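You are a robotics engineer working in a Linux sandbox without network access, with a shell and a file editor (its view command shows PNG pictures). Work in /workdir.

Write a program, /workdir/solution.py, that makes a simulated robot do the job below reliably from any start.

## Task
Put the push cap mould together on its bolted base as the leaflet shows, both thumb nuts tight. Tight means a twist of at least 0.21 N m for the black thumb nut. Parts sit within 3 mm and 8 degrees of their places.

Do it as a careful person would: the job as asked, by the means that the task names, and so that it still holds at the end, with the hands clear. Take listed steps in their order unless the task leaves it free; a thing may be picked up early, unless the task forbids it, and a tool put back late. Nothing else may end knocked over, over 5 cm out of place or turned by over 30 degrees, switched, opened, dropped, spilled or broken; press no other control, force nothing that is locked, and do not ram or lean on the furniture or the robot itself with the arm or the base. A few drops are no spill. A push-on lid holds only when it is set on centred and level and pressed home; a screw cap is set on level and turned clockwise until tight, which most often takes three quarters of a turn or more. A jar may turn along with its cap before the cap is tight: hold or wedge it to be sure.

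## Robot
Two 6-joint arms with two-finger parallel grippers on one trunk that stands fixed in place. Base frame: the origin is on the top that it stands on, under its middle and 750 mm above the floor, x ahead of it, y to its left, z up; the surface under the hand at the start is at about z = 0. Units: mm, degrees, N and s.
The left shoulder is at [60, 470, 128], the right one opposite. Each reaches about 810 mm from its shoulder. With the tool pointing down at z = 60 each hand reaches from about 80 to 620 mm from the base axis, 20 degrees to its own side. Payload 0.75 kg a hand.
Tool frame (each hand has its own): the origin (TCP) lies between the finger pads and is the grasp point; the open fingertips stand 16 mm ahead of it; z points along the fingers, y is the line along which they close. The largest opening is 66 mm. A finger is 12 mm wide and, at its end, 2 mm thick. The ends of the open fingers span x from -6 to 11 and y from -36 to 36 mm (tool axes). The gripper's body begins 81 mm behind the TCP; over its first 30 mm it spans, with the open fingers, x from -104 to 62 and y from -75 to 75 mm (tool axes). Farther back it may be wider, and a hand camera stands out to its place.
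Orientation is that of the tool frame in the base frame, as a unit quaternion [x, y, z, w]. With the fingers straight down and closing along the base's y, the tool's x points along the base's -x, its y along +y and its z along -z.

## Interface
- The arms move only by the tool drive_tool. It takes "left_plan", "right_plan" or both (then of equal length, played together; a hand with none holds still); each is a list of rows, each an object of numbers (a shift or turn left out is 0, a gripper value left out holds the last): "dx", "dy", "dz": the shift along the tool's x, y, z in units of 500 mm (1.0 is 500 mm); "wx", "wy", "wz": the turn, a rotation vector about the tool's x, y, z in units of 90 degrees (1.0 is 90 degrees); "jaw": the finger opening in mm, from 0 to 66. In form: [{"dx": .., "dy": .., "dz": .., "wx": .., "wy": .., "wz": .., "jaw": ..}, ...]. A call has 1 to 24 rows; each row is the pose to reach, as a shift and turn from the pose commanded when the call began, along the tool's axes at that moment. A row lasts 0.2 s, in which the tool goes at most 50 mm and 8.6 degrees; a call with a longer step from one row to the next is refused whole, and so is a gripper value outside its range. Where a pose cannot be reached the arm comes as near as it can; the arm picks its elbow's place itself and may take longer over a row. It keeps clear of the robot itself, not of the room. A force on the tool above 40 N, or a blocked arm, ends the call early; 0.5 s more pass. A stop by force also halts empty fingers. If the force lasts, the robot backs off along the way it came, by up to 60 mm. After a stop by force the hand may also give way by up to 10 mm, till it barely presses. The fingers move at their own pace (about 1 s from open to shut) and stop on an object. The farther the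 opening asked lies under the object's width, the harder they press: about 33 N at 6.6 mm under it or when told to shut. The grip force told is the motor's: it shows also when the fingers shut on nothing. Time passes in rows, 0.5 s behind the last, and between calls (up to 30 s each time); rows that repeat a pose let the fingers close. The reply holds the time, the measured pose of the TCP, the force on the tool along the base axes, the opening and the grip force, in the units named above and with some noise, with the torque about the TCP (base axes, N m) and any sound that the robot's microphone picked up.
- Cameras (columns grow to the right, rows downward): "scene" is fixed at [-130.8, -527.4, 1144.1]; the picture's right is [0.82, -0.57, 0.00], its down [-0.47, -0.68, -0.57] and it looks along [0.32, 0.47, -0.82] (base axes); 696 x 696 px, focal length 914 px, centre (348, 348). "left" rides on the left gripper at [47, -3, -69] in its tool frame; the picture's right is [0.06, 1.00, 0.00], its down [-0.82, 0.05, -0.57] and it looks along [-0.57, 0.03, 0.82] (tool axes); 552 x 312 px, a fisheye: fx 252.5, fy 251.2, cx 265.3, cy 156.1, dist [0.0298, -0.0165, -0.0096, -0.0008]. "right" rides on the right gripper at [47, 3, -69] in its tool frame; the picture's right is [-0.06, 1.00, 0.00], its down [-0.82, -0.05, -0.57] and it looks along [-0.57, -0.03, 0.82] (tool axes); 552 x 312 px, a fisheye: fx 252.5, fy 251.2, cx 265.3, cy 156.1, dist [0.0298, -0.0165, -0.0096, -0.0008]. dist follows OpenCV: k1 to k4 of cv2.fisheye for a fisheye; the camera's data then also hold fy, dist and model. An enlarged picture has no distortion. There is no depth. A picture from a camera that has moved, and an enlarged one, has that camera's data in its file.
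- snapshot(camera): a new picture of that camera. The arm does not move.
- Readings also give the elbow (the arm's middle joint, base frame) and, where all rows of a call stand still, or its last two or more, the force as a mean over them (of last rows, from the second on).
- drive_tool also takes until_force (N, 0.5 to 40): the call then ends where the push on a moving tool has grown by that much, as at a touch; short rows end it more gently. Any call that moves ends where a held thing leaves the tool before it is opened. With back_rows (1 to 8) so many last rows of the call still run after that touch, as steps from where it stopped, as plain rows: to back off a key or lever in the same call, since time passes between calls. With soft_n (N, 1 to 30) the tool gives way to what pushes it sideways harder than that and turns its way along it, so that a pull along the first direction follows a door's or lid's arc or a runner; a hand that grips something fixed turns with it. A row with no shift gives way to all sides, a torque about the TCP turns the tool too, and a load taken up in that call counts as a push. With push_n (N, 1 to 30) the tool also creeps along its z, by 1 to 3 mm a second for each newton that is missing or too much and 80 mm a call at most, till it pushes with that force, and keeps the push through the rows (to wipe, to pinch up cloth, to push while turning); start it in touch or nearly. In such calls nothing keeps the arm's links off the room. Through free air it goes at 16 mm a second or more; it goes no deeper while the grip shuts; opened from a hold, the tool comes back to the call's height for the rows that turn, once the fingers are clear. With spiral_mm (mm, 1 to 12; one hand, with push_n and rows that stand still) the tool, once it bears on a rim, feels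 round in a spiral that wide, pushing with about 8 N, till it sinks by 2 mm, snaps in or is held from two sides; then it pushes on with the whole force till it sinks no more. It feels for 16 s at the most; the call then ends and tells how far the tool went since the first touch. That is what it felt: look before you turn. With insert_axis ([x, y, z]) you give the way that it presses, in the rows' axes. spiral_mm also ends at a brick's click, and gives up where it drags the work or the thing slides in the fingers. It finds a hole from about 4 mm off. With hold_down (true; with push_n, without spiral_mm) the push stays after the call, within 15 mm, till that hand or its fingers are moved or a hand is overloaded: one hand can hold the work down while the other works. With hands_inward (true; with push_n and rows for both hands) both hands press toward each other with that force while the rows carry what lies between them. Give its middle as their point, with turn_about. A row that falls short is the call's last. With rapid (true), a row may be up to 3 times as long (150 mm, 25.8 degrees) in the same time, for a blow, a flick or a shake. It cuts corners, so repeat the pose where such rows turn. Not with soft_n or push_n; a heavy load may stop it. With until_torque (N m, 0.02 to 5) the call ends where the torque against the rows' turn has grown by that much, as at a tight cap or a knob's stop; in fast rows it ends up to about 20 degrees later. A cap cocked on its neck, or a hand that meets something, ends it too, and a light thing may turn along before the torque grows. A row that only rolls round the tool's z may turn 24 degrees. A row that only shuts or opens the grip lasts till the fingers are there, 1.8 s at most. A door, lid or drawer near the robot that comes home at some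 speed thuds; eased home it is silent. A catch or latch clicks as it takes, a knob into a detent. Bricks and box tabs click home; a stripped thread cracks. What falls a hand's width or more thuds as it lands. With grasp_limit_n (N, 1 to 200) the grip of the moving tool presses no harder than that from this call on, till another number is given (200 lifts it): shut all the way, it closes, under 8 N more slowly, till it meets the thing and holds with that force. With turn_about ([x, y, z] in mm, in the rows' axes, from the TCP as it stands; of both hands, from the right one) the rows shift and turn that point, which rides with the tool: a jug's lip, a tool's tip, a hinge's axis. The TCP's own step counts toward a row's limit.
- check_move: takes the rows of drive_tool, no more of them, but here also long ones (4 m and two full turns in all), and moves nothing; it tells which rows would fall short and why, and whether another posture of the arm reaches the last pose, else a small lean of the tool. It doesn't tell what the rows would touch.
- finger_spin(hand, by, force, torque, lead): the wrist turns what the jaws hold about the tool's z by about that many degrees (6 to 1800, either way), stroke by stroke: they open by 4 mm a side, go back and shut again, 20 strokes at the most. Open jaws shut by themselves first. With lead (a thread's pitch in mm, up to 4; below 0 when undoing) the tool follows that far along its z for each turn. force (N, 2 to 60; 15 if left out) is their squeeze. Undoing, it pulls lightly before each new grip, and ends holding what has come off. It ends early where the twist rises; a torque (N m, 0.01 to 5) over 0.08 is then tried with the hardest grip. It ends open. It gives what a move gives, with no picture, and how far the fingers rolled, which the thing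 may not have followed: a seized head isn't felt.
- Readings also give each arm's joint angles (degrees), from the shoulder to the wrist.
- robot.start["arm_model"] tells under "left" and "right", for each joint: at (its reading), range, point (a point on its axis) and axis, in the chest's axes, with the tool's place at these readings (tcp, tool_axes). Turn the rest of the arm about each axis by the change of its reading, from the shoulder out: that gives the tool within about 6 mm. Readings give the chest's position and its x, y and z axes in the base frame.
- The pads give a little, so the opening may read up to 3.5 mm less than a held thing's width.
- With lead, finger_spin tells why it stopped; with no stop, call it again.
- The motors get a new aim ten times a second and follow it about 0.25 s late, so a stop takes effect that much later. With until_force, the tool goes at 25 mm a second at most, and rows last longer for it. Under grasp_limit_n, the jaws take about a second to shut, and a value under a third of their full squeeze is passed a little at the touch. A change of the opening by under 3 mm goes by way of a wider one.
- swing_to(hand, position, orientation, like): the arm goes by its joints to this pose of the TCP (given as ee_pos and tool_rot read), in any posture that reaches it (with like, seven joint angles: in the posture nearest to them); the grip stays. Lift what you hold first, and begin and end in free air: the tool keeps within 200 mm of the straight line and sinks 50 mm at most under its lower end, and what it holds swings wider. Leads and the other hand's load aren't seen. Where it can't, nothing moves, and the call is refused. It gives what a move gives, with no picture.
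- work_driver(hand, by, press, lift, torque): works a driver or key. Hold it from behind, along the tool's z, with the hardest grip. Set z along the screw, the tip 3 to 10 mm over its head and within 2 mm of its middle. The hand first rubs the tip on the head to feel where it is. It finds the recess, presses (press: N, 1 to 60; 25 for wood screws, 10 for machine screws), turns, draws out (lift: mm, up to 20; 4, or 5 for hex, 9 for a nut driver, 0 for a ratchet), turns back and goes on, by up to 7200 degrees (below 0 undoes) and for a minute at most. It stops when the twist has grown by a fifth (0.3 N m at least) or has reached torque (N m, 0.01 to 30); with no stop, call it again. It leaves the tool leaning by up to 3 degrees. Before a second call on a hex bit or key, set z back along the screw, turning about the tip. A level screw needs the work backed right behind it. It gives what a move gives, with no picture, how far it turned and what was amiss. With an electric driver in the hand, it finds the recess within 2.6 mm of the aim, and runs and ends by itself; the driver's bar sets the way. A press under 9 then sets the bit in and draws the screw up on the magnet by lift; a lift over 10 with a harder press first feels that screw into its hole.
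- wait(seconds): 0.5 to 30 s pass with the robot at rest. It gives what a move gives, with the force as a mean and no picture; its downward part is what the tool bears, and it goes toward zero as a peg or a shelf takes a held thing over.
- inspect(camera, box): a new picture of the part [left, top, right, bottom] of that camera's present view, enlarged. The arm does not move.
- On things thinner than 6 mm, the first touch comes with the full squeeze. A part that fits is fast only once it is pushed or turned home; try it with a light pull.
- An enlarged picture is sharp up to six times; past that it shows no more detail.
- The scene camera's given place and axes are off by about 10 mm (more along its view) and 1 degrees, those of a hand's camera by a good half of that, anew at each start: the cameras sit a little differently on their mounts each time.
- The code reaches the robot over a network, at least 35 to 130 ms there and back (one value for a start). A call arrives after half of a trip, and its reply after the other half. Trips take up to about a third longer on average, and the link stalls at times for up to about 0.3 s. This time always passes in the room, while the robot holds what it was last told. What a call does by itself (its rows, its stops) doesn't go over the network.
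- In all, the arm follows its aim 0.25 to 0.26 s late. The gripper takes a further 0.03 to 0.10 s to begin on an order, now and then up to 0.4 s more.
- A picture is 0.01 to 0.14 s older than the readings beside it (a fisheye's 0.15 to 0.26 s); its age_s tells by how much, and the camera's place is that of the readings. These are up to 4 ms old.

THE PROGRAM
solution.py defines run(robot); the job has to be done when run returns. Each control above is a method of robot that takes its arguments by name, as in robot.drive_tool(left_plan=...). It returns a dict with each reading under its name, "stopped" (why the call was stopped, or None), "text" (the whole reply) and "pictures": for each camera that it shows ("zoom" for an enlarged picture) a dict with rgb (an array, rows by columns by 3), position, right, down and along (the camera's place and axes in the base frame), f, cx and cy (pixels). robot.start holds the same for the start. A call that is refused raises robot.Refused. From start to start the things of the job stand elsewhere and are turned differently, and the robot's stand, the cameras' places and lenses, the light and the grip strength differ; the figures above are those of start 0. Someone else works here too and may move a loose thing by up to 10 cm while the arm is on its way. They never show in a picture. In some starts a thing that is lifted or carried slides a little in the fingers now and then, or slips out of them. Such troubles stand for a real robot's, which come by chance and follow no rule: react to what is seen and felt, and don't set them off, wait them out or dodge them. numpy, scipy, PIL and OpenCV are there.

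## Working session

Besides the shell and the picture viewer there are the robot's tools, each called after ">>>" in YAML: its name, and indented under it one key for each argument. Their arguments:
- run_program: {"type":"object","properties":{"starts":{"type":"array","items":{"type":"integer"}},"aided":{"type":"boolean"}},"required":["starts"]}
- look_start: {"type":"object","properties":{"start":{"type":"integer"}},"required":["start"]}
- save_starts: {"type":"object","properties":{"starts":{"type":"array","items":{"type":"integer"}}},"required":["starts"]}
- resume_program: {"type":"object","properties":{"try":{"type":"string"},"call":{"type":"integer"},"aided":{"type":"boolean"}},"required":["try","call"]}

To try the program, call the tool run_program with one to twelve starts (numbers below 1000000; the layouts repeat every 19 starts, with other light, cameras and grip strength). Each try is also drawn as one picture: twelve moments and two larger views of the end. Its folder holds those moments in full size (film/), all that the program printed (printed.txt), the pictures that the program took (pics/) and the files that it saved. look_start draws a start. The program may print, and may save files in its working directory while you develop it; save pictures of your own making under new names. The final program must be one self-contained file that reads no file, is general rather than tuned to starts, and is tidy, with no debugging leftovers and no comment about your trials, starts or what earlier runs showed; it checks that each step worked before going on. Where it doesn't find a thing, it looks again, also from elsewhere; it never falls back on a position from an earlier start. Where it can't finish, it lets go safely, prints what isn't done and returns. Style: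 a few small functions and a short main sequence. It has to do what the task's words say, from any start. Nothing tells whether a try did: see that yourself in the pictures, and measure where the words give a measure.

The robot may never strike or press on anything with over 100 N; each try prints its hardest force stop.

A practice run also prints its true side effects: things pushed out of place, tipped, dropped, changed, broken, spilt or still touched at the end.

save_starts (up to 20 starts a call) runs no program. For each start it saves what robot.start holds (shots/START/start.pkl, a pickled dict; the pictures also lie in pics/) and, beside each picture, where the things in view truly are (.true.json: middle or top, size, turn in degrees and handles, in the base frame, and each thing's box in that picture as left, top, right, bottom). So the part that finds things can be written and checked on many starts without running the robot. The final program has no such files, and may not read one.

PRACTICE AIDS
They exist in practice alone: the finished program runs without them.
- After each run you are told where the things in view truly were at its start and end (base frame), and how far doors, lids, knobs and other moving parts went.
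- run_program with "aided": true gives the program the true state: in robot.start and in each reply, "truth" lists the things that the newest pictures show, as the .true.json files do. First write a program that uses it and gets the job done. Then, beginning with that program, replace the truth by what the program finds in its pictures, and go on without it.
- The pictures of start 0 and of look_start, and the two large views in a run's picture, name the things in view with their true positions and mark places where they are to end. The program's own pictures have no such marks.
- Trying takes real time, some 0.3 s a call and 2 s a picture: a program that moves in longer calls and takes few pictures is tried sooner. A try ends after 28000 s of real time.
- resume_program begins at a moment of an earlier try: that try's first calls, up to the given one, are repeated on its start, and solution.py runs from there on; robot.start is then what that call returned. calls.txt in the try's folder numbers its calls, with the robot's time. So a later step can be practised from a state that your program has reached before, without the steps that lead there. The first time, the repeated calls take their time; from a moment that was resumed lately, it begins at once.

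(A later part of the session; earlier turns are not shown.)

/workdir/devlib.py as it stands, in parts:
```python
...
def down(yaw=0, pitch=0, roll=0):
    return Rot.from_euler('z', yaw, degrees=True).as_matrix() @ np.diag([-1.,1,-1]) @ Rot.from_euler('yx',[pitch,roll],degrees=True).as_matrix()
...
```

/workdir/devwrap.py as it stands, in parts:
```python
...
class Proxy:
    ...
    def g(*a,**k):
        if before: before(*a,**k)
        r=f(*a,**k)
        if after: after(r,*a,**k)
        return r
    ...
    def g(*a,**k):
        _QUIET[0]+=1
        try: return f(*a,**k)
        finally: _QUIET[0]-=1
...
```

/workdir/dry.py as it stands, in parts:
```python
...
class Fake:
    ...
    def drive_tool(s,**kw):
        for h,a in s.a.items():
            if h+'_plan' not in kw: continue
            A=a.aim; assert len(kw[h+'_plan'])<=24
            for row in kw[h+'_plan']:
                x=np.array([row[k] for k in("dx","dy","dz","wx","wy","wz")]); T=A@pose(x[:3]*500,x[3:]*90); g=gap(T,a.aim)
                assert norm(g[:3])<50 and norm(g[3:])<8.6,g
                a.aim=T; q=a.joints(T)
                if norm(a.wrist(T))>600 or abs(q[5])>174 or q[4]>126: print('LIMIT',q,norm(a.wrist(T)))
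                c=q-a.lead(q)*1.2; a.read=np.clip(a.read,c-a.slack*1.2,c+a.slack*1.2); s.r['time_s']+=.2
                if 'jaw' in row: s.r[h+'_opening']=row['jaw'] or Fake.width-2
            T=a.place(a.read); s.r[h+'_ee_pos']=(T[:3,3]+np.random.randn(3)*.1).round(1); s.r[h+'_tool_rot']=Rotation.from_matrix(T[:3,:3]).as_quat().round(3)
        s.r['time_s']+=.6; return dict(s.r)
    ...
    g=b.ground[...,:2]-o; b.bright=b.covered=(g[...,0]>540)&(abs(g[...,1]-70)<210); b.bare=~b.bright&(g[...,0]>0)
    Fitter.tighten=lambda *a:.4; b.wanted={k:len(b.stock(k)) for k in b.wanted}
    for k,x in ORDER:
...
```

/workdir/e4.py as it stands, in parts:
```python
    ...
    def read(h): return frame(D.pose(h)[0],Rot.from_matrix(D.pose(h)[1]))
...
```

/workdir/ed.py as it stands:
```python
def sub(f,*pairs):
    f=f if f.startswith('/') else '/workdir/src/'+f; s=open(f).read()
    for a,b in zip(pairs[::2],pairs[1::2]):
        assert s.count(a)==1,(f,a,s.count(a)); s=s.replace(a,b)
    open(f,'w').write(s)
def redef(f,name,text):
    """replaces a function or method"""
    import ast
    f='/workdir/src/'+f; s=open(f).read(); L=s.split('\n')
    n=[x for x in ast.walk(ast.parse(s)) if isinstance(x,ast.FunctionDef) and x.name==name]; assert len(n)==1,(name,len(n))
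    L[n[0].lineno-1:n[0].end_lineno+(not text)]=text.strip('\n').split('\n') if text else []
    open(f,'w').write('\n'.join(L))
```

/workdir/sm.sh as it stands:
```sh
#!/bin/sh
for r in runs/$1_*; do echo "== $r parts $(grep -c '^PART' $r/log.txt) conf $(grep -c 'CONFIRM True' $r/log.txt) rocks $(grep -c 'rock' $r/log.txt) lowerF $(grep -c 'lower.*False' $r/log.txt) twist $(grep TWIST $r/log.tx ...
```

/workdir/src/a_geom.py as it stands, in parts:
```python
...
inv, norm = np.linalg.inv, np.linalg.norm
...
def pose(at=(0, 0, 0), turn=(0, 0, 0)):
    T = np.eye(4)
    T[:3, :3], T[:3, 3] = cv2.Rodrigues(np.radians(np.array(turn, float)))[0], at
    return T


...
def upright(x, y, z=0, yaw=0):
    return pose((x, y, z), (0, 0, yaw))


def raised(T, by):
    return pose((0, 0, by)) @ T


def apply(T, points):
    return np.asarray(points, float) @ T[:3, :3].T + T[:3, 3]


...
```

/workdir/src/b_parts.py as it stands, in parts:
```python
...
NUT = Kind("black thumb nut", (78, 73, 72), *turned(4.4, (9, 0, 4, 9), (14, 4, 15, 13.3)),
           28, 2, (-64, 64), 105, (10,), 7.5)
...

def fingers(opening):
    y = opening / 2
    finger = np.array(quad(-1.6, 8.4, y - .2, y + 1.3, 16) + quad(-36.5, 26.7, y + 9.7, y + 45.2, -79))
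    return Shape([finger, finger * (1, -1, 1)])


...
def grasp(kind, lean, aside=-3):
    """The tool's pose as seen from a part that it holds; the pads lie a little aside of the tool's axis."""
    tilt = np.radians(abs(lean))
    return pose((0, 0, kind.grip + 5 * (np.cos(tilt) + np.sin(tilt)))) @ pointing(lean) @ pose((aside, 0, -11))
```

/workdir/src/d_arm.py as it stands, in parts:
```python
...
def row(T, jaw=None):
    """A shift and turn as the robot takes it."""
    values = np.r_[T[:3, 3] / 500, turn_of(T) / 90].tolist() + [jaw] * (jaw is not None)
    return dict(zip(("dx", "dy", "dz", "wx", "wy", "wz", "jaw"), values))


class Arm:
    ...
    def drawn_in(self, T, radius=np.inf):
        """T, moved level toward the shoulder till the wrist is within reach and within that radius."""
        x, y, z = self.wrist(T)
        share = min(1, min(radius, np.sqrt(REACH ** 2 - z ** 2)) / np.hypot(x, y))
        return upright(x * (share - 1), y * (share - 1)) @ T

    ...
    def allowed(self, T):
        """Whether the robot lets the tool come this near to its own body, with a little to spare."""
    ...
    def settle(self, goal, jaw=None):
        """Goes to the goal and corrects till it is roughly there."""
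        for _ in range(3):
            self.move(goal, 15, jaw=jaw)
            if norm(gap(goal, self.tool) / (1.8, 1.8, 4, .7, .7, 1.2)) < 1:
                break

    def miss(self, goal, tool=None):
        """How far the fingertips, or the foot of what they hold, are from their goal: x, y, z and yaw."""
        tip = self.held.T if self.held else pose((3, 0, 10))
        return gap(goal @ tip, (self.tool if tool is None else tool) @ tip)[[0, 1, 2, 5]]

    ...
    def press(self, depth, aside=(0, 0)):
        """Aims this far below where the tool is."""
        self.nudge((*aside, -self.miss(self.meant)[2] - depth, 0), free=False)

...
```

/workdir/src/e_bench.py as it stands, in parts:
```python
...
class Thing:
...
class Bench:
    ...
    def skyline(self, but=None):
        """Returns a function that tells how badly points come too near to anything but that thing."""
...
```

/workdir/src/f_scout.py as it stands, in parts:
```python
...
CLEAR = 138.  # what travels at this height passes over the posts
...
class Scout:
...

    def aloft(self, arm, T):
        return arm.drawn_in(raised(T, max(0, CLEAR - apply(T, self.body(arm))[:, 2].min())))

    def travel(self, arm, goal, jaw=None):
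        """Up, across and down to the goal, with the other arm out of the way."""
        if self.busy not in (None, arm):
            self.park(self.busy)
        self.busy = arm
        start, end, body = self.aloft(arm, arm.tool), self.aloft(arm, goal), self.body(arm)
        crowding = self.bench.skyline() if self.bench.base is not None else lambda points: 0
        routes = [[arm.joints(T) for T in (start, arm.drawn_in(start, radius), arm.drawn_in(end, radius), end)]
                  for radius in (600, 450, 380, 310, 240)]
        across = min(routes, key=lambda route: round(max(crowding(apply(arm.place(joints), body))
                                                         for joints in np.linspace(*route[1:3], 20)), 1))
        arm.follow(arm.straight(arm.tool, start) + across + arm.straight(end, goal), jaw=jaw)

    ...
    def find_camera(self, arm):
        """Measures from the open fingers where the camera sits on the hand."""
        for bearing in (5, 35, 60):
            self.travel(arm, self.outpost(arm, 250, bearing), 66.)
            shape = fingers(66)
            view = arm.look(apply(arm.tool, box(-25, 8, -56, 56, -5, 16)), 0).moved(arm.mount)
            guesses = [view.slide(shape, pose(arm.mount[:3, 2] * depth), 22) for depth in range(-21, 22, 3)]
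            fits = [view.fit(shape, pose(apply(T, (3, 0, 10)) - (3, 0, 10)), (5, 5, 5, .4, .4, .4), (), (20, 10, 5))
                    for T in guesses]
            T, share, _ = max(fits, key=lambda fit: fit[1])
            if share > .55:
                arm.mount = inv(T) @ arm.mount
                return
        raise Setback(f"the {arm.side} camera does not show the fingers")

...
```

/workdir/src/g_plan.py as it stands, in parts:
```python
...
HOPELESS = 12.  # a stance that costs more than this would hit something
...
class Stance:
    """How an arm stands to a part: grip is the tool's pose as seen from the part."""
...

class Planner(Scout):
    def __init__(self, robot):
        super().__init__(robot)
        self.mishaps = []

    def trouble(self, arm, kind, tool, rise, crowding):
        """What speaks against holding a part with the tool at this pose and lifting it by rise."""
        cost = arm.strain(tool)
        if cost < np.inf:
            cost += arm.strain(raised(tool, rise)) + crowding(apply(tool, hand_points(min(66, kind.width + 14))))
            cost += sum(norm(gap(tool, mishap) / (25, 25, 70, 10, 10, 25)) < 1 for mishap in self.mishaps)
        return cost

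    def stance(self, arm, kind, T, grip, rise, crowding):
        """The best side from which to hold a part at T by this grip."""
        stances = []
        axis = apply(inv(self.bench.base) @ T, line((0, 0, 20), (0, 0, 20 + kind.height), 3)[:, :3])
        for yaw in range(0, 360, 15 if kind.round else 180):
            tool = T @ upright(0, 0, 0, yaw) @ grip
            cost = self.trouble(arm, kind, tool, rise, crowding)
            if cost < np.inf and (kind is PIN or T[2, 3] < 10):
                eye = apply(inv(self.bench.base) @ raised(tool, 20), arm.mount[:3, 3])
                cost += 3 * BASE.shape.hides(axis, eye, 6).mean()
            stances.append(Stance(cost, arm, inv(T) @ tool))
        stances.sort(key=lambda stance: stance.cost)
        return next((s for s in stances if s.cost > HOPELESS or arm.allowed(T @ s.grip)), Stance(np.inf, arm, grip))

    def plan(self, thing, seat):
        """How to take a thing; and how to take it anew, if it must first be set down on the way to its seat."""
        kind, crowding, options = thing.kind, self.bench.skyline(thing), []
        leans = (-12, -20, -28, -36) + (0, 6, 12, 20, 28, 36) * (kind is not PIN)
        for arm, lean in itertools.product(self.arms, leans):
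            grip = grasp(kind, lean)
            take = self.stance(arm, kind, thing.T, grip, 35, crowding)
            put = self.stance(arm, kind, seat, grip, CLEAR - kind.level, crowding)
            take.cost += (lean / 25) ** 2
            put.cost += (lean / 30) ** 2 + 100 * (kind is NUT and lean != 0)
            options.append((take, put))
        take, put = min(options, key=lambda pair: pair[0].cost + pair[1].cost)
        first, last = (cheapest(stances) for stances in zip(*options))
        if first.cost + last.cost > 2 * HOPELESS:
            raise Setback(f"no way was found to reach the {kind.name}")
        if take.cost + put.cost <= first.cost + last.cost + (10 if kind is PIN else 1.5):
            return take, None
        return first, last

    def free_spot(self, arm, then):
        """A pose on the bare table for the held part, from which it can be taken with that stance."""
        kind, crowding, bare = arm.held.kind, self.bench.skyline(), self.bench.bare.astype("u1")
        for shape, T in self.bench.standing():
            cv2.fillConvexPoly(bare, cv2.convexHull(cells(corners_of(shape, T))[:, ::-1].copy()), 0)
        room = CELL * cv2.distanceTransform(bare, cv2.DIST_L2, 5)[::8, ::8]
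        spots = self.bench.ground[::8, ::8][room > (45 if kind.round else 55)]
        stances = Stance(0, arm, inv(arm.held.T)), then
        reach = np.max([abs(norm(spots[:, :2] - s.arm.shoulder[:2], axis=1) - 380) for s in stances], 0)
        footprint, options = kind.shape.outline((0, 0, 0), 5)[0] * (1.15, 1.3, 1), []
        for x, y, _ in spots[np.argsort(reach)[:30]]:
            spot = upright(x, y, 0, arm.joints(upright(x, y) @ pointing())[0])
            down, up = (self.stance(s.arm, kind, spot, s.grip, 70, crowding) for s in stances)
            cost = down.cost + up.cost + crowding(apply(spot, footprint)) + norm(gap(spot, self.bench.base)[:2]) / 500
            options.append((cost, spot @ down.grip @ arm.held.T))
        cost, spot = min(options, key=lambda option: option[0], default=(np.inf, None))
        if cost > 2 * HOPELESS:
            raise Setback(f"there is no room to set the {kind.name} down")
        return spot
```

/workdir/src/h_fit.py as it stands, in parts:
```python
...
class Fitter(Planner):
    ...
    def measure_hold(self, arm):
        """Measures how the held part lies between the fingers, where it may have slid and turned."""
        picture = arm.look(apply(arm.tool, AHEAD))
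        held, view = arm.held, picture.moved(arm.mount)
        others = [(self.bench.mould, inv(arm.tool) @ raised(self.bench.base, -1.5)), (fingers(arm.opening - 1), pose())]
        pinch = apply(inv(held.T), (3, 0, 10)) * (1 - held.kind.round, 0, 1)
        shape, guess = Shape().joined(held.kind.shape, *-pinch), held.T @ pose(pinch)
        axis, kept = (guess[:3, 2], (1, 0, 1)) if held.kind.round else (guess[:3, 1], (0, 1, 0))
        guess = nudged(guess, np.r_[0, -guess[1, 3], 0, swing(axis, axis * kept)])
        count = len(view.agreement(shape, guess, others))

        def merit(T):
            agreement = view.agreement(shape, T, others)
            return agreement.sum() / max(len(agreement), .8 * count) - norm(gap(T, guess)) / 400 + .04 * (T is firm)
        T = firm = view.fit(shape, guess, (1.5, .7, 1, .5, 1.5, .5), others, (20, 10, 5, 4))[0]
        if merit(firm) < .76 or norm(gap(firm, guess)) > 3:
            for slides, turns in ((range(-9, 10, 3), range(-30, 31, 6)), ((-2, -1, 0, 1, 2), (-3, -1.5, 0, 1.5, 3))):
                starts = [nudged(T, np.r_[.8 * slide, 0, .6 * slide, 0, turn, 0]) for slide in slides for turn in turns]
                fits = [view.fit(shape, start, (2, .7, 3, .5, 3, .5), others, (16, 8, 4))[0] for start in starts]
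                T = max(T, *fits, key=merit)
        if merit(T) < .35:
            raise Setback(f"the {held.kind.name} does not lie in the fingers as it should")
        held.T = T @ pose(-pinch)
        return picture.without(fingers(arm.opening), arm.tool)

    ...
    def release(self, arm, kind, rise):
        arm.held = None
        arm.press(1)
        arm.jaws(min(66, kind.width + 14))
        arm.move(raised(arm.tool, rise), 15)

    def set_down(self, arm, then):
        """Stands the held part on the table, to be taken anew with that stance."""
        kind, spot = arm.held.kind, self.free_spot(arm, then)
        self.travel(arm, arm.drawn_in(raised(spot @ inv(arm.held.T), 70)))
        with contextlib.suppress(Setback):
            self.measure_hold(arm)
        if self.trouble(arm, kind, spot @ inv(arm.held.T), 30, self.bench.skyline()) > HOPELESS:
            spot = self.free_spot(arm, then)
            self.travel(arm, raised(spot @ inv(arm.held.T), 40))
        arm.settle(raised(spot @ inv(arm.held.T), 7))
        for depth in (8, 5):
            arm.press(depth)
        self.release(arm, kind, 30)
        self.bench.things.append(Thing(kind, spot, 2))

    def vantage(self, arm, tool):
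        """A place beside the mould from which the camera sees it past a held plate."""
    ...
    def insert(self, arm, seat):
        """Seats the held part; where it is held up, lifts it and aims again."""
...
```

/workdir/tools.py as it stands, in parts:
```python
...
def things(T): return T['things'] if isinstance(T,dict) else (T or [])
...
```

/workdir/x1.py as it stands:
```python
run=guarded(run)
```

View /workdir/v/a.jpg

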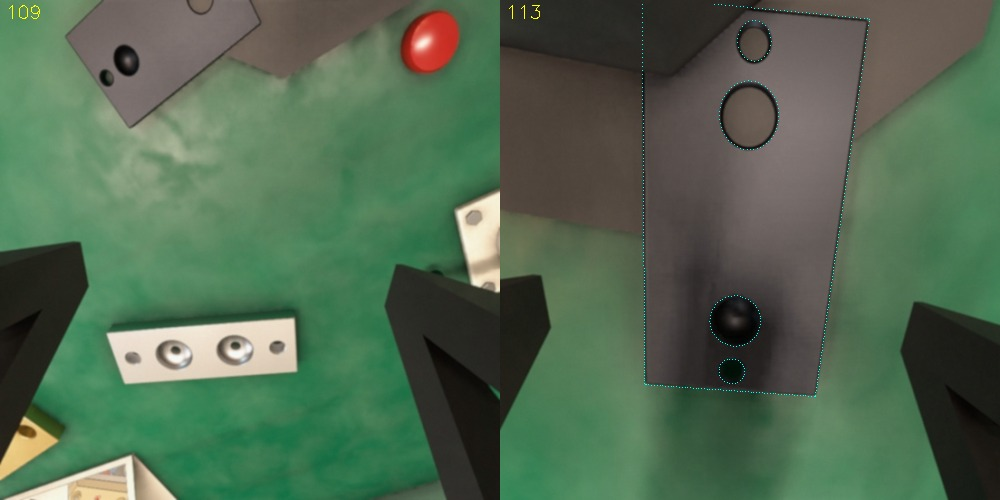

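```bash
cd /workdir; cat > /tmp/e.py <<'EOF'
from ed import *
sub('g_plan.py',
'''        stances.sort(key=lambda stance: stance.cost)
        return next((s for s in stances if s.cost > HOPELESS or arm.allowed(T @ s.grip)), Stance(np.inf, arm, grip))
''','''        stances = sorted((s for s in stances if s.cost < 2 * HOPELESS), key=lambda stance: stance.cost)
        return next((s for s in stances if arm.allowed(T @ s.grip)), Stance(np.inf, arm, grip))
''',
'''        for arm, lean in itertools.product(self.arms, leans):
            grip = grasp(kind, lean)
''','''        for arm, lean, shift in itertools.product(self.arms, leans, (0,) if kind.round else (0, -32, 32)):
            grip = upright(shift, 0) @ grasp(kind, lean)
''',
'''            take.cost += (lean / 25) ** 2
            put.cost += (lean / 30) ** 2 + 100 * (kind is NUT and lean != 0)
''','''            take.cost += (lean / 25) ** 2 + abs(shift) / 10
            put.cost += (lean / 30) ** 2 + abs(shift) / 10
''',
'''        stances = Stance(0, arm, inv(arm.held.T)), then
''','''        stances = Stance(0, arm, eased(arm.held)), then
''',
'''spot @ down.grip @ arm.held.T))''','''spot @ down.grip @ inv(stances[0].grip)))''',
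'''class Planner(Scout):''','''def eased(held):
    """The grip with which to set a held part down: where it hangs too steeply, the table turns it back."""
    lean, limit = np.degrees(np.arcsin(held.T[0, 2])), 36 if held.kind.round else 20
    return inv(held.T) @ pose(PINCH, (0, np.clip(lean, -limit, limit) - lean, 0)) @ pose(-PINCH)


class Planner(Scout):''')
sub('b_parts.py','''def fingers(opening):''','''PINCH = np.array([3, 0, 10])  # the middle of the fingertips, in the tool's axes


def fingers(opening):''',''')


PINCH''',''')
PINCH''')
sub('d_arm.py','pose((3, 0, 10))','pose(PINCH)')
sub('f_scout.py','pose(apply(T, (3, 0, 10)) - (3, 0, 10))','pose(apply(T, PINCH) - PINCH)',
'''    def aloft(self, arm, T):
        return arm.drawn_in(raised(T, max(0, CLEAR - apply(T, self.body(arm))[:, 2].min())))
''','''    def aloft(self, arm, T, spare=0):
        return arm.drawn_in(raised(T, max(0, CLEAR + spare - apply(T, self.body(arm))[:, 2].min())))
''',
'''        start, end, body = self.aloft(arm, arm.tool), self.aloft(arm, goal), self.body(arm)
''','''        droop = 35 if arm.held and not arm.held.kind.round else 0  # a plate may tip between the fingers
        start, end, body = self.aloft(arm, arm.tool, droop), self.aloft(arm, goal, droop), self.body(arm)
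''')
sub('h_fit.py','apply(inv(held.T), (3, 0, 10))','apply(inv(held.T), PINCH)')
redef('h_fit.py','set_down','''
    def set_down(self, arm, then):
        """Stands the held part on the table, to be taken anew with that stance."""
        held, spot = arm.held, self.free_spot(arm, then)
        self.travel(arm, arm.drawn_in(raised(spot @ eased(held), 70)))
        with contextlib.suppress(Setback):
            self.measure_hold(arm)
        if self.trouble(arm, held.kind, spot @ eased(held), 30, self.bench.skyline()) > HOPELESS:
            spot = self.free_spot(arm, then)
            self.travel(arm, raised(spot @ eased(held), 70))
        arm.settle(raised(spot @ eased(held), 7))
        for depth in (8, 5):
            arm.press(depth)
        self.release(arm, held.kind, 30)
        self.bench.things.append(Thing(held.kind, spot, 2))
''')
sub('/workdir/dry.py','''x=np.array([row[k] for k in''','''x=np.array([row.get(k,0) for k in''','''assert norm(g[:3])<50 and norm(g[3:])<8.6,g''','''assert norm(g[:3])<50 and norm(g[3:])<(8.6 if 'dx' in row else 24),g''',
"Fitter.tighten=lambda *a:.4;","Fitter.tighten=lambda *a:.4; Fitter.run_down=lambda *a:.15;")
EOF
python3 - <<'EOF'
import sys; sys.path.insert(0,'/workdir'); exec(open('/tmp/e.py').read())
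EOF
./build.sh x1.py; timeout 500 python3 dry.py 12 9 2>&1 | tail -12
```

```text
ok 1401

S 12 pla l6 0.1 ; pin r-12 0.2 ; pin r-28 1.3 ; pla l6 0.2 ; buf l0 0.0 ; buf l6 0.1 ; spa r0 0.0 ; spa r0 0.0 >; spa l0 0.0 ; pla l0 0.1 ; cor r-12 0.2 ; cor r-20 0.7 ; pla l-12 1.2 ; bus r0 0.0 ; bus l0 0.0 ; bus r-12 0.2 ; nut r0 0.0 ; calls 578 t 658 cpu 11

S 9 pla l6 0.2 ; pin r-12 0.2 ; pin r-12 0.2 ; pla l6 0.1 ; buf r6 0.6 ; buf l6 0.1 ; spa r0 0.0 ; spa r-12 0.2 ; pla l0 0.3 ; cor r0 0.0 ; cor r0 0.0 ; pla l0 0.0 ; bus r0 0.0 ; bus r-12 0.2 ; bus r0 0.0 ; nut r0 0.0 ; calls 958 t 641 cpu 20
```

>>> run_program:
  starts: [12,28,31,32,29,34,35,37,19,23]
  aided: true

```text
start 12: the program ran to its end; ended at 1693 s after 3537 calls; force stops 0; side effects: none; picture: runs/027_start12/film.png
truly, at the start (base frame, mm): black ejector plate middle [108.0, 324.0, 6.0], turned -115.0 degrees; blue retainer plate middle [396.0, 240.0, 5.0], turned -160.0 degrees; silver core plate middle [458.0, 421.0, 8.0], turned -149.0 degrees; gold cavity plate middle [456.0, 13.0, 10.0], turned -86.0 degrees; ejector pin middle [480.0, -150.0, 39.0], turned -90.0 degrees; red buffer middle [419.0, 123.0, 11.0], turned 15.0 degrees; grey spacer middle [430.0, -276.0, 22.0], turned 165.0 degrees; copper core middle [272.0, -292.0, 11.0], turned 99.0 degrees; brass guide bush middle [523.0, -340.0, 13.0], turned -21.0 degrees; ejector pin middle [480.0, -200.0, 39.0], turned -90.0 degrees; red buffer middle [390.0, 319.0, 11.0], turned -69.0 degrees; grey spacer middle [338.0, -149.0, 22.0], turned -103.0 degrees; copper core middle [252.0, -195.0, 11.0], turned 159.0 degrees; brass guide bush middle [151.0, -55.0, 13.0], turned 17.0 degrees; steel sprue bush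 middle [390.0, -377.0, 16.0], turned -120.0 degrees; black thumb nut middle [310.0, -226.0, 8.0], turned -153.0 degrees
truly, at the end (base frame, mm): black ejector plate middle [305.0, 50.0, 22.0], turned -90.0 degrees; blue retainer plate middle [305.0, 50.0, 33.0], turned 90.0 degrees; silver core plate middle [305.0, 50.0, 69.0], turned 90.0 degrees; gold cavity plate middle [305.0, 50.0, 87.0], turned -90.0 degrees; red buffer middle [305.0, 23.0, 49.0], turned -15.0 degrees; grey spacer middle [305.0, -14.0, 38.0], turned -131.0 degrees; copper core middle [305.0, 23.0, 80.0], turned 129.0 degrees; brass guide bush middle [305.0, -14.0, 92.0], turned 31.0 degrees; red buffer middle [305.0, 77.0, 49.0], turned -129.0 degrees; grey spacer middle [305.0, 114.0, 38.0], turned -59.0 degrees; copper core middle [306.0, 77.0, 80.0], turned 160.0 degrees; brass guide bush middle [305.0, 114.0, 92.0], turned 32.0 degrees; steel sprue bush middle [305.0, 50.0, 93.0], turned -75.0 degrees; black thumb nut middle [305.0, -14.0, 112.0], turned -170.0 degrees; black thumb nut middle [155.0, 426.0, 14.0], turned 148.0 degrees; black handle collar middle [480.0, 582.0, 63.0], turned 90.0 degrees
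Stopped: a black thumb nut was not found. Not fitted: black thumb nut.

start 28: the program ran to its end; ended at 1450 s after 4142 calls; force stops 0; side effects: none; picture: runs/027_start28/film.png
truly, at the start (base frame, mm): black ejector plate middle [208.0, 360.0, 6.0], turned 92.0 degrees; blue retainer plate middle [-56.0, 242.0, 5.0], turned 18.0 degrees; silver core plate middle [311.0, 283.0, 8.0], turned -111.0 degrees; gold cavity plate middle [324.0, 11.0, 10.0], turned 101.0 degrees; ejector pin middle [330.0, -200.0, 39.0], turned -90.0 degrees; red buffer middle [73.0, 27.0, 11.0], turned -96.0 degrees; grey spacer middle [13.0, -200.0, 22.0], turned -10.0 degrees; copper core middle [104.0, -334.0, 11.0], turned 58.0 degrees; brass guide bush middle [227.0, -381.0, 13.0], turned 47.0 degrees; ejector pin middle [330.0, -250.0, 39.0], turned -90.0 degrees; red buffer middle [191.0, 147.0, 11.0], turned 132.0 degrees; grey spacer middle [221.0, -141.0, 22.0], turned -164.0 degrees; copper core middle [63.0, -272.0, 11.0], turned 83.0 degrees; brass guide bush middle [164.0, -189.0, 13.0], turned -176.0 degrees; steel sprue bush middle [231.0, -264.0, 16.0], turned -58.0 degrees; black thumb nut middle [170.0, -347.0, 8.0], turned -12.0 degrees
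truly, at the end (base frame, mm): black ejector plate middle [155.0, 0.0, 22.0], turned 90.0 degrees; blue retainer plate middle [155.0, 0.0, 33.0], turned 90.0 degrees; silver core plate middle [155.0, 0.0, 69.0], turned -90.0 degrees; gold cavity plate middle [155.0, 0.0, 87.0], turned 90.0 degrees; grey spacer middle [155.0, -64.0, 38.0], turned -39.0 degrees; brass guide bush middle [155.0, -64.0, 92.0], turned 91.0 degrees; red buffer middle [156.0, 27.0, 49.0], turned 131.0 degrees; grey spacer middle [155.0, 64.0, 38.0], turned -150.0 degrees; brass guide bush middle [155.0, 64.0, 92.0], turned -179.0 degrees; steel sprue bush middle [155.0, 1.0, 93.0], turned -28.0 degrees; black thumb nut middle [155.0, -64.0, 112.0], turned -17.0 degrees; black thumb nut middle [155.0, 64.0, 112.0], turned -112.0 degrees; black handle collar middle [330.0, 532.0, 63.0], turned 90.0 degrees; red push cap middle [185.0, 510.0, 9.0], turned -90.0 degrees; black valve stopper middle [230.0, 605.0, 14.0], turned -90.0 degrees; yellow valve pin middle [315.0, 695.0, 19.0], turned -90.0 degrees
The mould is put together and both thumb nuts are tight.

start 31: the program ran to its end; ended at 1442 s after 3940 calls; force stops 0; side effects: none; picture: runs/027_start31/film.png
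truly, at the start (base frame, mm): black ejector plate middle [108.0, 324.0, 6.0], turned -115.0 degrees; blue retainer plate middle [396.0, 240.0, 5.0], turned -160.0 degrees; silver core plate middle [458.0, 421.0, 8.0], turned -149.0 degrees; gold cavity plate middle [456.0, 13.0, 10.0], turned -86.0 degrees; ejector pin middle [480.0, -150.0, 39.0], turned -90.0 degrees; red buffer middle [419.0, 123.0, 11.0], turned 15.0 degrees; grey spacer middle [430.0, -276.0, 22.0], turned 165.0 degrees; copper core middle [272.0, -292.0, 11.0], turned 99.0 degrees; brass guide bush middle [523.0, -340.0, 13.0], turned -21.0 degrees; ejector pin middle [480.0, -200.0, 39.0], turned -90.0 degrees; red buffer middle [390.0, 319.0, 11.0], turned -69.0 degrees; grey spacer middle [338.0, -149.0, 22.0], turned -103.0 degrees; copper core middle [252.0, -195.0, 11.0], turned 159.0 degrees; brass guide bush middle [151.0, -55.0, 13.0], turned 17.0 degrees; steel sprue bush middle [390.0, -377.0, 16.0], turned -120.0 degrees; black thumb nut middle [310.0, -226.0, 8.0], turned -153.0 degrees
truly, at the end (base frame, mm): black ejector plate middle [305.0, 50.0, 22.0], turned -90.0 degrees; blue retainer plate middle [305.0, 50.0, 33.0], turned -90.0 degrees; silver core plate middle [305.0, 50.0, 69.0], turned 90.0 degrees; gold cavity plate middle [305.0, 50.0, 87.0], turned -90.0 degrees; red buffer middle [305.0, 23.0, 49.0], turned -29.0 degrees; grey spacer middle [305.0, -13.0, 38.0], turned -151.0 degrees; copper core middle [305.0, 23.0, 80.0], turned 128.0 degrees; brass guide bush middle [305.0, -14.0, 92.0], turned 23.0 degrees; red buffer middle [304.0, 77.0, 49.0], turned -114.0 degrees; grey spacer middle [305.0, 114.0, 38.0], turned -102.0 degrees; copper core middle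 [305.0, 76.0, 80.0], turned 161.0 degrees; brass guide bush middle [305.0, 114.0, 92.0], turned 31.0 degrees; steel sprue bush middle [305.0, 50.0, 93.0], turned -75.0 degrees; black thumb nut middle [305.0, -14.0, 112.0], turned -172.0 degrees; black thumb nut middle [305.0, 114.0, 112.0], turned 141.0 degrees; black handle collar middle [480.0, 582.0, 63.0], turned 90.0 degrees
The mould is put together and both thumb nuts are tight.

start 32: the program ran to its end; ended at 2408 s after 8682 calls; force stops 0; side effects: none; picture: runs/027_start32/film.png
truly, at the start (base frame, mm): black ejector plate middle [231.0, 354.0, 6.0], turned 23.0 degrees; blue retainer plate middle [488.0, 265.0, 5.0], turned -97.0 degrees; silver core plate middle [462.0, 451.0, 8.0], turned -11.0 degrees; gold cavity plate middle [488.0, 87.0, 10.0], turned -90.0 degrees; ejector pin middle [480.0, -100.0, 39.0], turned -90.0 degrees; red buffer middle [240.0, 568.0, 11.0], turned -140.0 degrees; grey spacer middle [329.0, 274.0, 22.0], turned 80.0 degrees; copper core middle [338.0, -113.0, 11.0], turned -165.0 degrees; brass guide bush middle [347.0, -262.0, 13.0], turned -131.0 degrees; ejector pin middle [480.0, -150.0, 39.0], turned -90.0 degrees; red buffer middle [200.0, 160.0, 11.0], turned 110.0 degrees; grey spacer middle [428.0, 135.0, 22.0], turned 76.0 degrees; copper core middle [217.0, 17.0, 11.0], turned -4.0 degrees; brass guide bush middle [197.0, 88.0, 13.0], turned -11.0 degrees; steel sprue bush middle [355.0, -166.0, 16.0], turned 41.0 degrees; black thumb nut middle [318.0, -56.0, 8.0], turned -180.0 degrees
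truly, at the end (base frame, mm): black ejector plate middle [305.0, 100.0, 22.0], turned -90.0 degrees; blue retainer plate middle [305.0, 100.0, 33.0], turned -90.0 degrees; silver core plate middle [305.0, 100.0, 69.0], turned -90.0 degrees; gold cavity plate middle [305.0, 100.0, 87.0], turned -90.0 degrees; red buffer middle [305.0, 126.0, 49.0], turned 103.0 degrees; grey spacer middle [305.0, 164.0, 38.0], turned 32.0 degrees; copper core middle [305.0, 72.0, 80.0], turned -136.0 degrees; brass guide bush middle [305.0, 36.0, 92.0], turned -103.0 degrees; red buffer middle [305.0, 73.0, 49.0], turned 88.0 degrees; grey spacer middle [305.0, 36.0, 38.0], turned 62.0 degrees; copper core middle [305.0, 126.0, 80.0], turned 11.0 degrees; brass guide bush middle [305.0, 164.0, 92.0], turned 21.0 degrees; steel sprue bush middle [58.0, -83.0, 16.0], turned 75.0 degrees; black thumb nut middle [318.0, -56.0, 8.0], turned -180.0 degrees; black thumb nut middle [196.0, -89.0, 8.0], turned 162.0 degrees; black handle collar middle [480.0, 632.0, 63.0], turned 90.0 degrees
Stopped: a step did not work however often it was tried. Not fitted: steel sprue bush, black thumb nut, black

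start 29: the program ran to its end; ended at 1131 s after 6766 calls; force stops 0; side effects: none; picture: runs/027_start29/film.png
truly, at the start (base frame, mm): black ejector plate middle [524.0, 401.0, 6.0], turned 144.0 degrees; blue retainer plate middle [373.0, 272.0, 5.0], turned -94.0 degrees; silver core plate middle [172.0, 219.0, 8.0], turned 76.0 degrees; gold cavity plate middle [416.0, 111.0, 10.0], turned -110.0 degrees; ejector pin middle [480.0, -150.0, 39.0], turned -90.0 degrees; red buffer middle [153.0, 358.0, 11.0], turned -75.0 degrees; grey spacer middle [218.0, -277.0, 22.0], turned -107.0 degrees; copper core middle [168.0, -24.0, 11.0], turned 153.0 degrees; brass guide bush middle [406.0, -327.0, 13.0], turned 128.0 degrees; ejector pin middle [480.0, -200.0, 39.0], turned -90.0 degrees; red buffer middle [301.0, 446.0, 11.0], turned 140.0 degrees; grey spacer middle [574.0, -264.0, 22.0], turned -126.0 degrees; copper core middle [401.0, -259.0, 11.0], turned -67.0 degrees; brass guide bush middle [369.0, -87.0, 13.0], turned -41.0 degrees; steel sprue bush middle [154.0, -168.0, 16.0], turned -8.0 degrees; black thumb nut middle [176.0, 38.0, 8.0], turned 173.0 degrees
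truly, at the end (base frame, mm): black ejector plate middle [305.0, 50.0, 22.0], turned 90.0 degrees; blue retainer plate middle [305.0, 50.0, 33.0], turned -90.0 degrees; silver core plate middle [172.0, 219.0, 8.0], turned 76.0 degrees; gold cavity plate middle [416.0, 111.0, 10.0], turned -110.0 degrees; ejector pin middle [304.0, 77.0, 57.0], turned -59.0 degrees; red buffer middle [304.0, 23.0, 49.0], turned -105.0 degrees; grey spacer middle [305.0, -14.0, 38.0], turned -93.0 degrees; copper core middle [168.0, -24.0, 11.0], turned 153.0 degrees; brass guide bush middle [406.0, -327.0, 13.0], turned 128.0 degrees; ejector pin middle [304.0, 23.0, 57.0], turned -47.0 degrees; red buffer middle [304.0, 78.0, 49.0], turned 80.0 degrees; grey spacer middle [55.0, 80.0, 22.0], turned -76.0 degrees; copper core middle [401.0, -259.0, 11.0], turned -67.0 degrees; brass guide bush middle [369.0, -87.0, 13.0], turned -41.0 degrees; steel sprue bush middle [154.0, -168.0, 16.0], turned -8.0 degrees; black thumb nut middle [176.0, 38.0, 8.0], turned 173.0 degrees
Stopped: a step did not work however often it was tried. Not fitted: grey spacer, silver core plate, copper co

start 34: the program ran to its end; ended at 1340 s after 1553 calls; force stops 0; side effects: none; picture: runs/027_start34/film.png
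truly, at the start (base frame, mm): black ejector plate middle [149.0, 156.0, 6.0], turned -86.0 degrees; blue retainer plate middle [450.0, 186.0, 5.0], turned 17.0 degrees; silver core plate middle [321.0, 394.0, 8.0], turned -87.0 degrees; gold cavity plate middle [467.0, -9.0, 10.0], turned -83.0 degrees; ejector pin middle [480.0, -150.0, 39.0], turned -90.0 degrees; red buffer middle [362.0, 257.0, 11.0], turned -173.0 degrees; grey spacer middle [235.0, -248.0, 22.0], turned -26.0 degrees; copper core middle [225.0, -59.0, 11.0], turned 27.0 degrees; brass guide bush middle [337.0, -193.0, 13.0], turned -93.0 degrees; ejector pin middle [480.0, -200.0, 39.0], turned -90.0 degrees; red buffer middle [398.0, 319.0, 11.0], turned 3.0 degrees; grey spacer middle [131.0, -60.0, 22.0], turned 134.0 degrees; copper core middle [382.0, -1.0, 11.0], turned -6.0 degrees; brass guide bush middle [368.0, -248.0, 13.0], turned -138.0 degrees; steel sprue bush middle [118.0, -155.0, 16.0], turned 63.0 degrees; black thumb nut middle [398.0, -63.0, 8.0], turned 98.0 degrees
truly, at the end (base frame, mm): black ejector plate middle [305.0, 50.0, 22.0], turned 90.0 degrees; blue retainer plate middle [305.0, 50.0, 33.0], turned -90.0 degrees; silver core plate middle [305.0, 50.0, 69.0], turned -90.0 degrees; gold cavity plate middle [305.0, 50.0, 87.0], turned -90.0 degrees; red buffer middle [305.0, 23.0, 49.0], turned 143.0 degrees; grey spacer middle [305.0, -14.0, 38.0], turned -12.0 degrees; copper core middle [305.0, 23.0, 80.0], turned 26.0 degrees; brass guide bush middle [305.0, 114.0, 92.0], turned -23.0 degrees; red buffer middle [305.0, 77.0, 49.0], turned -26.0 degrees; grey spacer middle [305.0, 114.0, 38.0], turned 135.0 degrees; copper core middle [305.0, 77.0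, 80.0], turned -119.0 degrees; brass guide bush middle [305.0, -14.0, 92.0], turned -106.0 degrees; steel sprue bush middle [305.0, 50.0, 93.0], turned 45.0 degrees; black thumb nut middle [305.0, 114.0, 112.0], turned -176.0 degrees; black thumb nut middle [305.0, -14.0, 112.0], turned -136.0 degrees; black handle collar middle [480.0, 582.0, 63.0], turned 90.0 degrees
The mould is put together and both thumb nuts are tight.

start 35: the program ran to its end; ended at 1238 s after 870 calls; force stops 0; side effects: none; picture: runs/027_start35/film.png
truly, at the start (base frame, mm): black ejector plate middle [154.0, 247.0, 6.0], turned -104.0 degrees; blue retainer plate middle [325.0, 161.0, 5.0], turned -124.0 degrees; silver core plate middle [403.0, 318.0, 8.0], turned -66.0 degrees; gold cavity plate middle [400.0, -67.0, 10.0], turned -135.0 degrees; ejector pin middle [430.0, -200.0, 39.0], turned -90.0 degrees; red buffer middle [262.0, 379.0, 11.0], turned -60.0 degrees; grey spacer middle [385.0, 51.0, 22.0], turned -64.0 degrees; copper core middle [145.0, -224.0, 11.0], turned 38.0 degrees; brass guide bush middle [351.0, -173.0, 13.0], turned 100.0 degrees; ejector pin middle [430.0, -250.0, 39.0], turned -90.0 degrees; red buffer middle [227.0, 300.0, 11.0], turned 75.0 degrees; grey spacer middle [311.0, -280.0, 22.0], turned 53.0 degrees; copper core middle [24.0, -182.0, 11.0], turned -43.0 degrees; brass guide bush middle [504.0, -280.0, 13.0], turned -167.0 degrees; steel sprue bush middle [211.0, -383.0, 16.0], turned -147.0 degrees; black thumb nut middle [150.0, -95.0, 8.0], turned 130.0 degrees
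truly, at the end (base frame, mm): black ejector plate middle [255.0, 0.0, 22.0], turned -90.0 degrees; blue retainer plate middle [255.0, 0.0, 33.0], turned 90.0 degrees; silver core plate middle [255.0, 0.0, 69.0], turned -90.0 degrees; gold cavity plate middle [255.0, 0.0, 87.0], turned -90.0 degrees; ejector pin middle [255.0, 27.0, 57.0], turned -47.0 degrees; red buffer middle [255.0, 27.0, 49.0], turned -90.0 degrees; grey spacer middle [255.0, 64.0, 38.0], turned -91.0 degrees; copper core middle [255.0, -27.0, 80.0], turned 22.0 degrees; brass guide bush middle [255.0, 64.0, 92.0], turned 124.0 degrees; ejector pin middle [255.0, -27.0, 57.0], turned -180.0 degrees; red buffer middle [255.0, -27.0, 49.0], turned 45.0 degrees; grey spacer middle [255.0, -64.0, 38.0], turned 61.0 degrees; brass guide bush middle [255.0, -64.0, 92.0], turned -122.0 degrees; steel sprue bush middle [255.0, 0.0, 93.0], turned -116.0 degrees; black thumb nut middle [255.0, 64.0, 112.0], turned 95.0 degrees; black thumb nut middle [255.0, -64.0, 112.0], turned -81.0 degrees
The mould is put together and both thumb nuts are tight.

start 37: the program ran to its end; ended at 1209 s after 991 calls; force stops 0; side effects: none; picture: runs/027_start37/film.png
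truly, at the start (base frame, mm): black ejector plate middle [104.0, -73.0, 6.0], turned 179.0 degrees; blue retainer plate middle [337.0, 135.0, 5.0], turned -78.0 degrees; silver core plate middle [464.0, 121.0, 8.0], turned -95.0 degrees; gold cavity plate middle [482.0, -79.0, 10.0], turned -91.0 degrees; ejector pin middle [480.0, -250.0, 39.0], turned -90.0 degrees; red buffer middle [189.0, 182.0, 11.0], turned -91.0 degrees; grey spacer middle [405.0, -227.0, 22.0], turned 80.0 degrees; copper core middle [386.0, -425.0, 11.0], turned 123.0 degrees; brass guide bush middle [407.0, -163.0, 13.0], turned 26.0 degrees; ejector pin middle [480.0, -300.0, 39.0], turned -90.0 degrees; red buffer middle [411.0, 265.0, 11.0], turned -99.0 degrees; grey spacer middle [382.0, -53.0, 22.0], turned 4.0 degrees; copper core middle [158.0, -255.0, 11.0], turned 59.0 degrees; brass guide bush middle [410.0, -274.0, 13.0], turned -1.0 degrees; steel sprue bush middle [468.0, -428.0, 16.0], turned 111.0 degrees; black thumb nut middle [212.0, -38.0, 8.0], turned -16.0 degrees
truly, at the end (base frame, mm): black ejector plate middle [305.0, -50.0, 22.0], turned -90.0 degrees; blue retainer plate middle [305.0, -49.0, 33.0], turned -90.0 degrees; silver core plate middle [305.0, -50.0, 69.0], turned -90.0 degrees; gold cavity plate middle [305.0, -50.0, 87.0], turned -90.0 degrees; red buffer middle [304.0, -76.0, 49.0], turned -90.0 degrees; grey spacer middle [305.0, -114.0, 38.0], turned 122.0 degrees; brass guide bush middle [305.0, 14.0, 92.0], turned 44.0 degrees; red buffer middle [305.0, -22.0, 49.0], turned -146.0 degrees; grey spacer middle [305.0, 14.0, 38.0], turned 20.0 degrees; brass guide bush middle [305.0, -114.0, 92.0], turned 28.0 degrees; steel sprue bush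 middle [304.0, -50.0, 93.0], turned 171.0 degrees; black thumb nut middle [305.0, 14.0, 112.0], turned -126.0 degrees; black thumb nut middle [305.0, -114.0, 112.0], turned -11.0 degrees; black handle collar middle [480.0, 482.0, 63.0], turned 90.0 degrees; red push cap middle [335.0, 460.0, 9.0], turned -90.0 degrees; gold trim ring middle [290.0, 555.0, 5.0], turned -90.0 degrees
The mould is put together and both thumb nuts are tight.

start 19: the program ran to its end; ended at 1530 s after 3992 calls; force stops 0; side effects: none; picture: runs/027_start19/film.png
truly, at the start (base frame, mm): black ejector plate middle [232.0, 248.0, 6.0], turned 88.0 degrees; blue retainer plate middle [215.0, 447.0, 5.0], turned -29.0 degrees; silver core plate middle [465.0, 365.0, 8.0], turned 11.0 degrees; gold cavity plate middle [475.0, 76.0, 10.0], turned 108.0 degrees; ejector pin middle [480.0, -150.0, 39.0], turned -90.0 degrees; red buffer middle [202.0, 118.0, 11.0], turned -169.0 degrees; grey spacer middle [383.0, 165.0, 22.0], turned -23.0 degrees; copper core middle [377.0, -30.0, 11.0], turned -19.0 degrees; brass guide bush middle [424.0, -114.0, 13.0], turned -163.0 degrees; ejector pin middle [480.0, -200.0, 39.0], turned -90.0 degrees; red buffer middle [229.0, 363.0, 11.0], turned 156.0 degrees; grey spacer middle [156.0, -82.0, 22.0], turned 69.0 degrees; copper core middle [369.0, -95.0, 11.0], turned 90.0 degrees; brass guide bush middle [484.0, -56.0, 13.0], turned -13.0 degrees; steel sprue bush middle [153.0, -138.0, 16.0], turned -110.0 degrees; black thumb nut middle [188.0, 54.0, 8.0], turned -147.0 degrees
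truly, at the end (base frame, mm): black ejector plate middle [305.0, 50.0, 22.0], turned 90.0 degrees; blue retainer plate middle [305.0, 51.0, 33.0], turned -90.0 degrees; silver core plate middle [305.0, 50.0, 69.0], turned -90.0 degrees; gold cavity plate middle [305.0, 50.0, 87.0], turned 90.0 degrees; ejector pin middle [305.0, 77.0, 57.0], turned -61.0 degrees; red buffer middle [304.0, 24.0, 49.0], turned 176.0 degrees; grey spacer middle [305.0, 114.0, 38.0], turned -53.0 degrees; copper core middle [305.0, 78.0, 80.0], turned 26.0 degrees; brass guide bush middle [305.0, -14.0, 92.0], turned -133.0 degrees; ejector pin middle [305.0, 23.0, 57.0], turned -46.0 degrees; red buffer middle [305.0, 78.0, 49.0], turned 127.0 degrees; grey spacer middle [305.0, -14.0, 38.0], turned 70.0 degrees; copper core middle [305.0, 23.0, 80.0], turned 120.0 degrees; brass guide bush middle [305.0, 114.0, 92.0], turned -89.0 degrees; steel sprue bush middle [305.0, 50.0, 93.0], turned -125.0 degrees; black thumb nut middle [305.0, 114.0, 112.0], turned 178.0 degrees
The mould is put together and both thumb nuts are tight.

start 23: the program ran to its end; ended at 1728 s after 3876 calls; force stops 0; side effects: none; picture: runs/027_start23/film.png
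truly, at the start (base frame, mm): black ejector plate middle [35.0, 130.0, 6.0], turned 14.0 degrees; blue retainer plate middle [306.0, 239.0, 5.0], turned -58.0 degrees; silver core plate middle [199.0, 325.0, 8.0], turned -92.0 degrees; gold cavity plate middle [373.0, -4.0, 10.0], turned 104.0 degrees; ejector pin middle [380.0, -150.0, 39.0], turned -90.0 degrees; red buffer middle [431.0, 402.0, 11.0], turned 33.0 degrees; grey spacer middle [194.0, -150.0, 22.0], turned 42.0 degrees; copper core middle [110.0, -48.0, 11.0], turned 57.0 degrees; brass guide bush middle [471.0, -275.0, 13.0], turned -171.0 degrees; ejector pin middle [380.0, -200.0, 39.0], turned -90.0 degrees; red buffer middle [258.0, 330.0, 11.0], turned -178.0 degrees; grey spacer middle [104.0, -209.0, 22.0], turned 92.0 degrees; copper core middle [299.0, -323.0, 11.0], turned -177.0 degrees; brass guide bush middle [170.0, -96.0, 13.0], turned -109.0 degrees; steel sprue bush middle [258.0, -275.0, 16.0], turned -16.0 degrees; black thumb nut middle [485.0, -194.0, 8.0], turned -89.0 degrees
truly, at the end (base frame, mm): black ejector plate middle [205.0, 50.0, 22.0], turned -90.0 degrees; blue retainer plate middle [205.0, 50.0, 33.0], turned -90.0 degrees; silver core plate middle [205.0, 50.0, 69.0], turned -90.0 degrees; gold cavity plate middle [205.0, 50.0, 87.0], turned 90.0 degrees; ejector pin middle [205.0, 77.0, 57.0], turned -58.0 degrees; red buffer middle [205.0, 77.0, 49.0], turned -28.0 degrees; grey spacer middle [205.0, 114.0, 38.0], turned 37.0 degrees; copper core middle [205.0, 77.0, 80.0], turned 70.0 degrees; brass guide bush middle [205.0, -14.0, 92.0], turned -67.0 degrees; ejector pin middle [205.0, 23.0, 57.0], turned -43.0 degrees; red buffer middle [206.0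, 23.0, 49.0], turned 137.0 degrees; grey spacer middle [205.0, -14.0, 38.0], turned 90.0 degrees; copper core middle [205.0, 24.0, 80.0], turned -131.0 degrees; brass guide bush middle [205.0, 114.0, 92.0], turned -120.0 degrees; steel sprue bush middle [204.0, 50.0, 93.0], turned 14.0 degrees; black thumb nut middle [205.0, -14.0, 112.0], turned -149.0 degrees
The mould is put together and both thumb nuts are tight.
```

```bash
cd /workdir; ./sm.sh 027 4; for s in 12 28 31 32 29 34 19 23; do echo $s $(grep -c PLAN runs/027_start$s/log.txt) $(grep -c check_move runs/027_start$s/calls.txt); done
```

```text
== runs/027_start12 parts 17 conf 17 rocks 3 lowerF 1 twist 0.32  END real 1931 cpu 131
SETBACK #322 part 4 stopped in row 11 (left hand): the held thing left the tool
SETBACK #2683 part 8 stopped in row 6 (right hand): the held thing left the tool
SETBACK #3225 part 17 stopped in row 10 (left hand): the held thing left the tool
SETBACK #3298 part 17 the black thumb nut does not sit in its place
== runs/027_start19 parts 17 conf 19 rocks 0 lowerF 0 twist 0.40 0.39  END real 1941 cpu 103
SETBACK #174 part 4 the blue retainer plate has slid too far in the fingers
SETBACK #3738 part 14 there is no room to set the brass guide bush down
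== runs/027_start23 parts 17 conf 19 rocks 1 lowerF 0 twist 0.28 0.26 0.25 0.20 0.24 0.26  END real 2002 cpu 90
SETBACK #669 part 4 there is no room to set the blue retainer plate down
SETBACK #2009 part 8 there is no room to set the grey spacer down
SETBACK #2174 part 9 there is no room to set the silver core plate down
SETBACK #2175 part 9 stopped in row 8 (left hand): the held thing left the tool
== runs/027_start28 parts 17 conf 19 rocks 0 lowerF 0 twist 0.36 0.30 0.30  END real 1913 cpu 91
SETBACK #778 part 4 the fingers missed the blue retainer plate
SETBACK #829 part 4 the blue retainer plate is not where it was
SETBACK #1249 part 5 the left arm fell short
SETBACK #2124 part 9 there is no room to set the silver core plate down
== runs/027_start29 parts 8 conf 7 rocks 0 lowerF 0 twist  END real 1917 cpu 82
SETBACK #1082 part 8 there is no room to set the grey spacer down
SETBACK #3979 part 8 there is no room to set the grey spacer down
SETBACK #5763 part 8 there is no room to set the grey spacer down
== runs/027_start31 parts 17 conf 19 rocks 0 lowerF 0 twist 0.33 0.38  END real 1810 cpu 90
== runs/027_start32 parts 15 conf 14 rocks 7 lowerF 2 twist  END real 3173 cpu 122
SETBACK #151 part 2 the ejector pin does not lie in the fingers as it should
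== runs/027_start34 parts 17 conf 19 rocks 5 lowerF 2 twist 0.21 0.30 0.23 0.18 0.21 0.30  END real 1699 cpu 87
SETBACK #147 part 3 stopped in row 6 (right hand): the held thing left the tool
SETBACK #392 part 11 the fingers missed the copper core
== runs/027_start35 parts 17 conf 19 rocks 0 lowerF 0 twist 0.42 0.39  END real 1326 cpu 89
SETBACK #77 part 1 the fingers missed the black ejector plate
SETBACK #82 part 1 the black ejector plate is not where it was
SETBACK #172 part 1 the black ejector plate does not lie in the fingers as it should
SETBACK #394 part 7 stopped in row 1 (right hand): the held thing left the tool
== runs/027_start37 parts 17 conf 19 rocks 4 lowerF 2 twist 0.36 0.36  END real 1228 cpu 89
SETBACK #213 part 4 the fingers missed the blue retainer plate
SETBACK #217 part 4 the blue retainer plate is not where it was
SETBACK #426 part 4 stopped in row 9 (left hand): the held thing left the tool
12 27 2604
28 24 3447
31 24 3202
32 27 7946
29 19 6319
34 22 753
19 25 3245
23 23 3104
```

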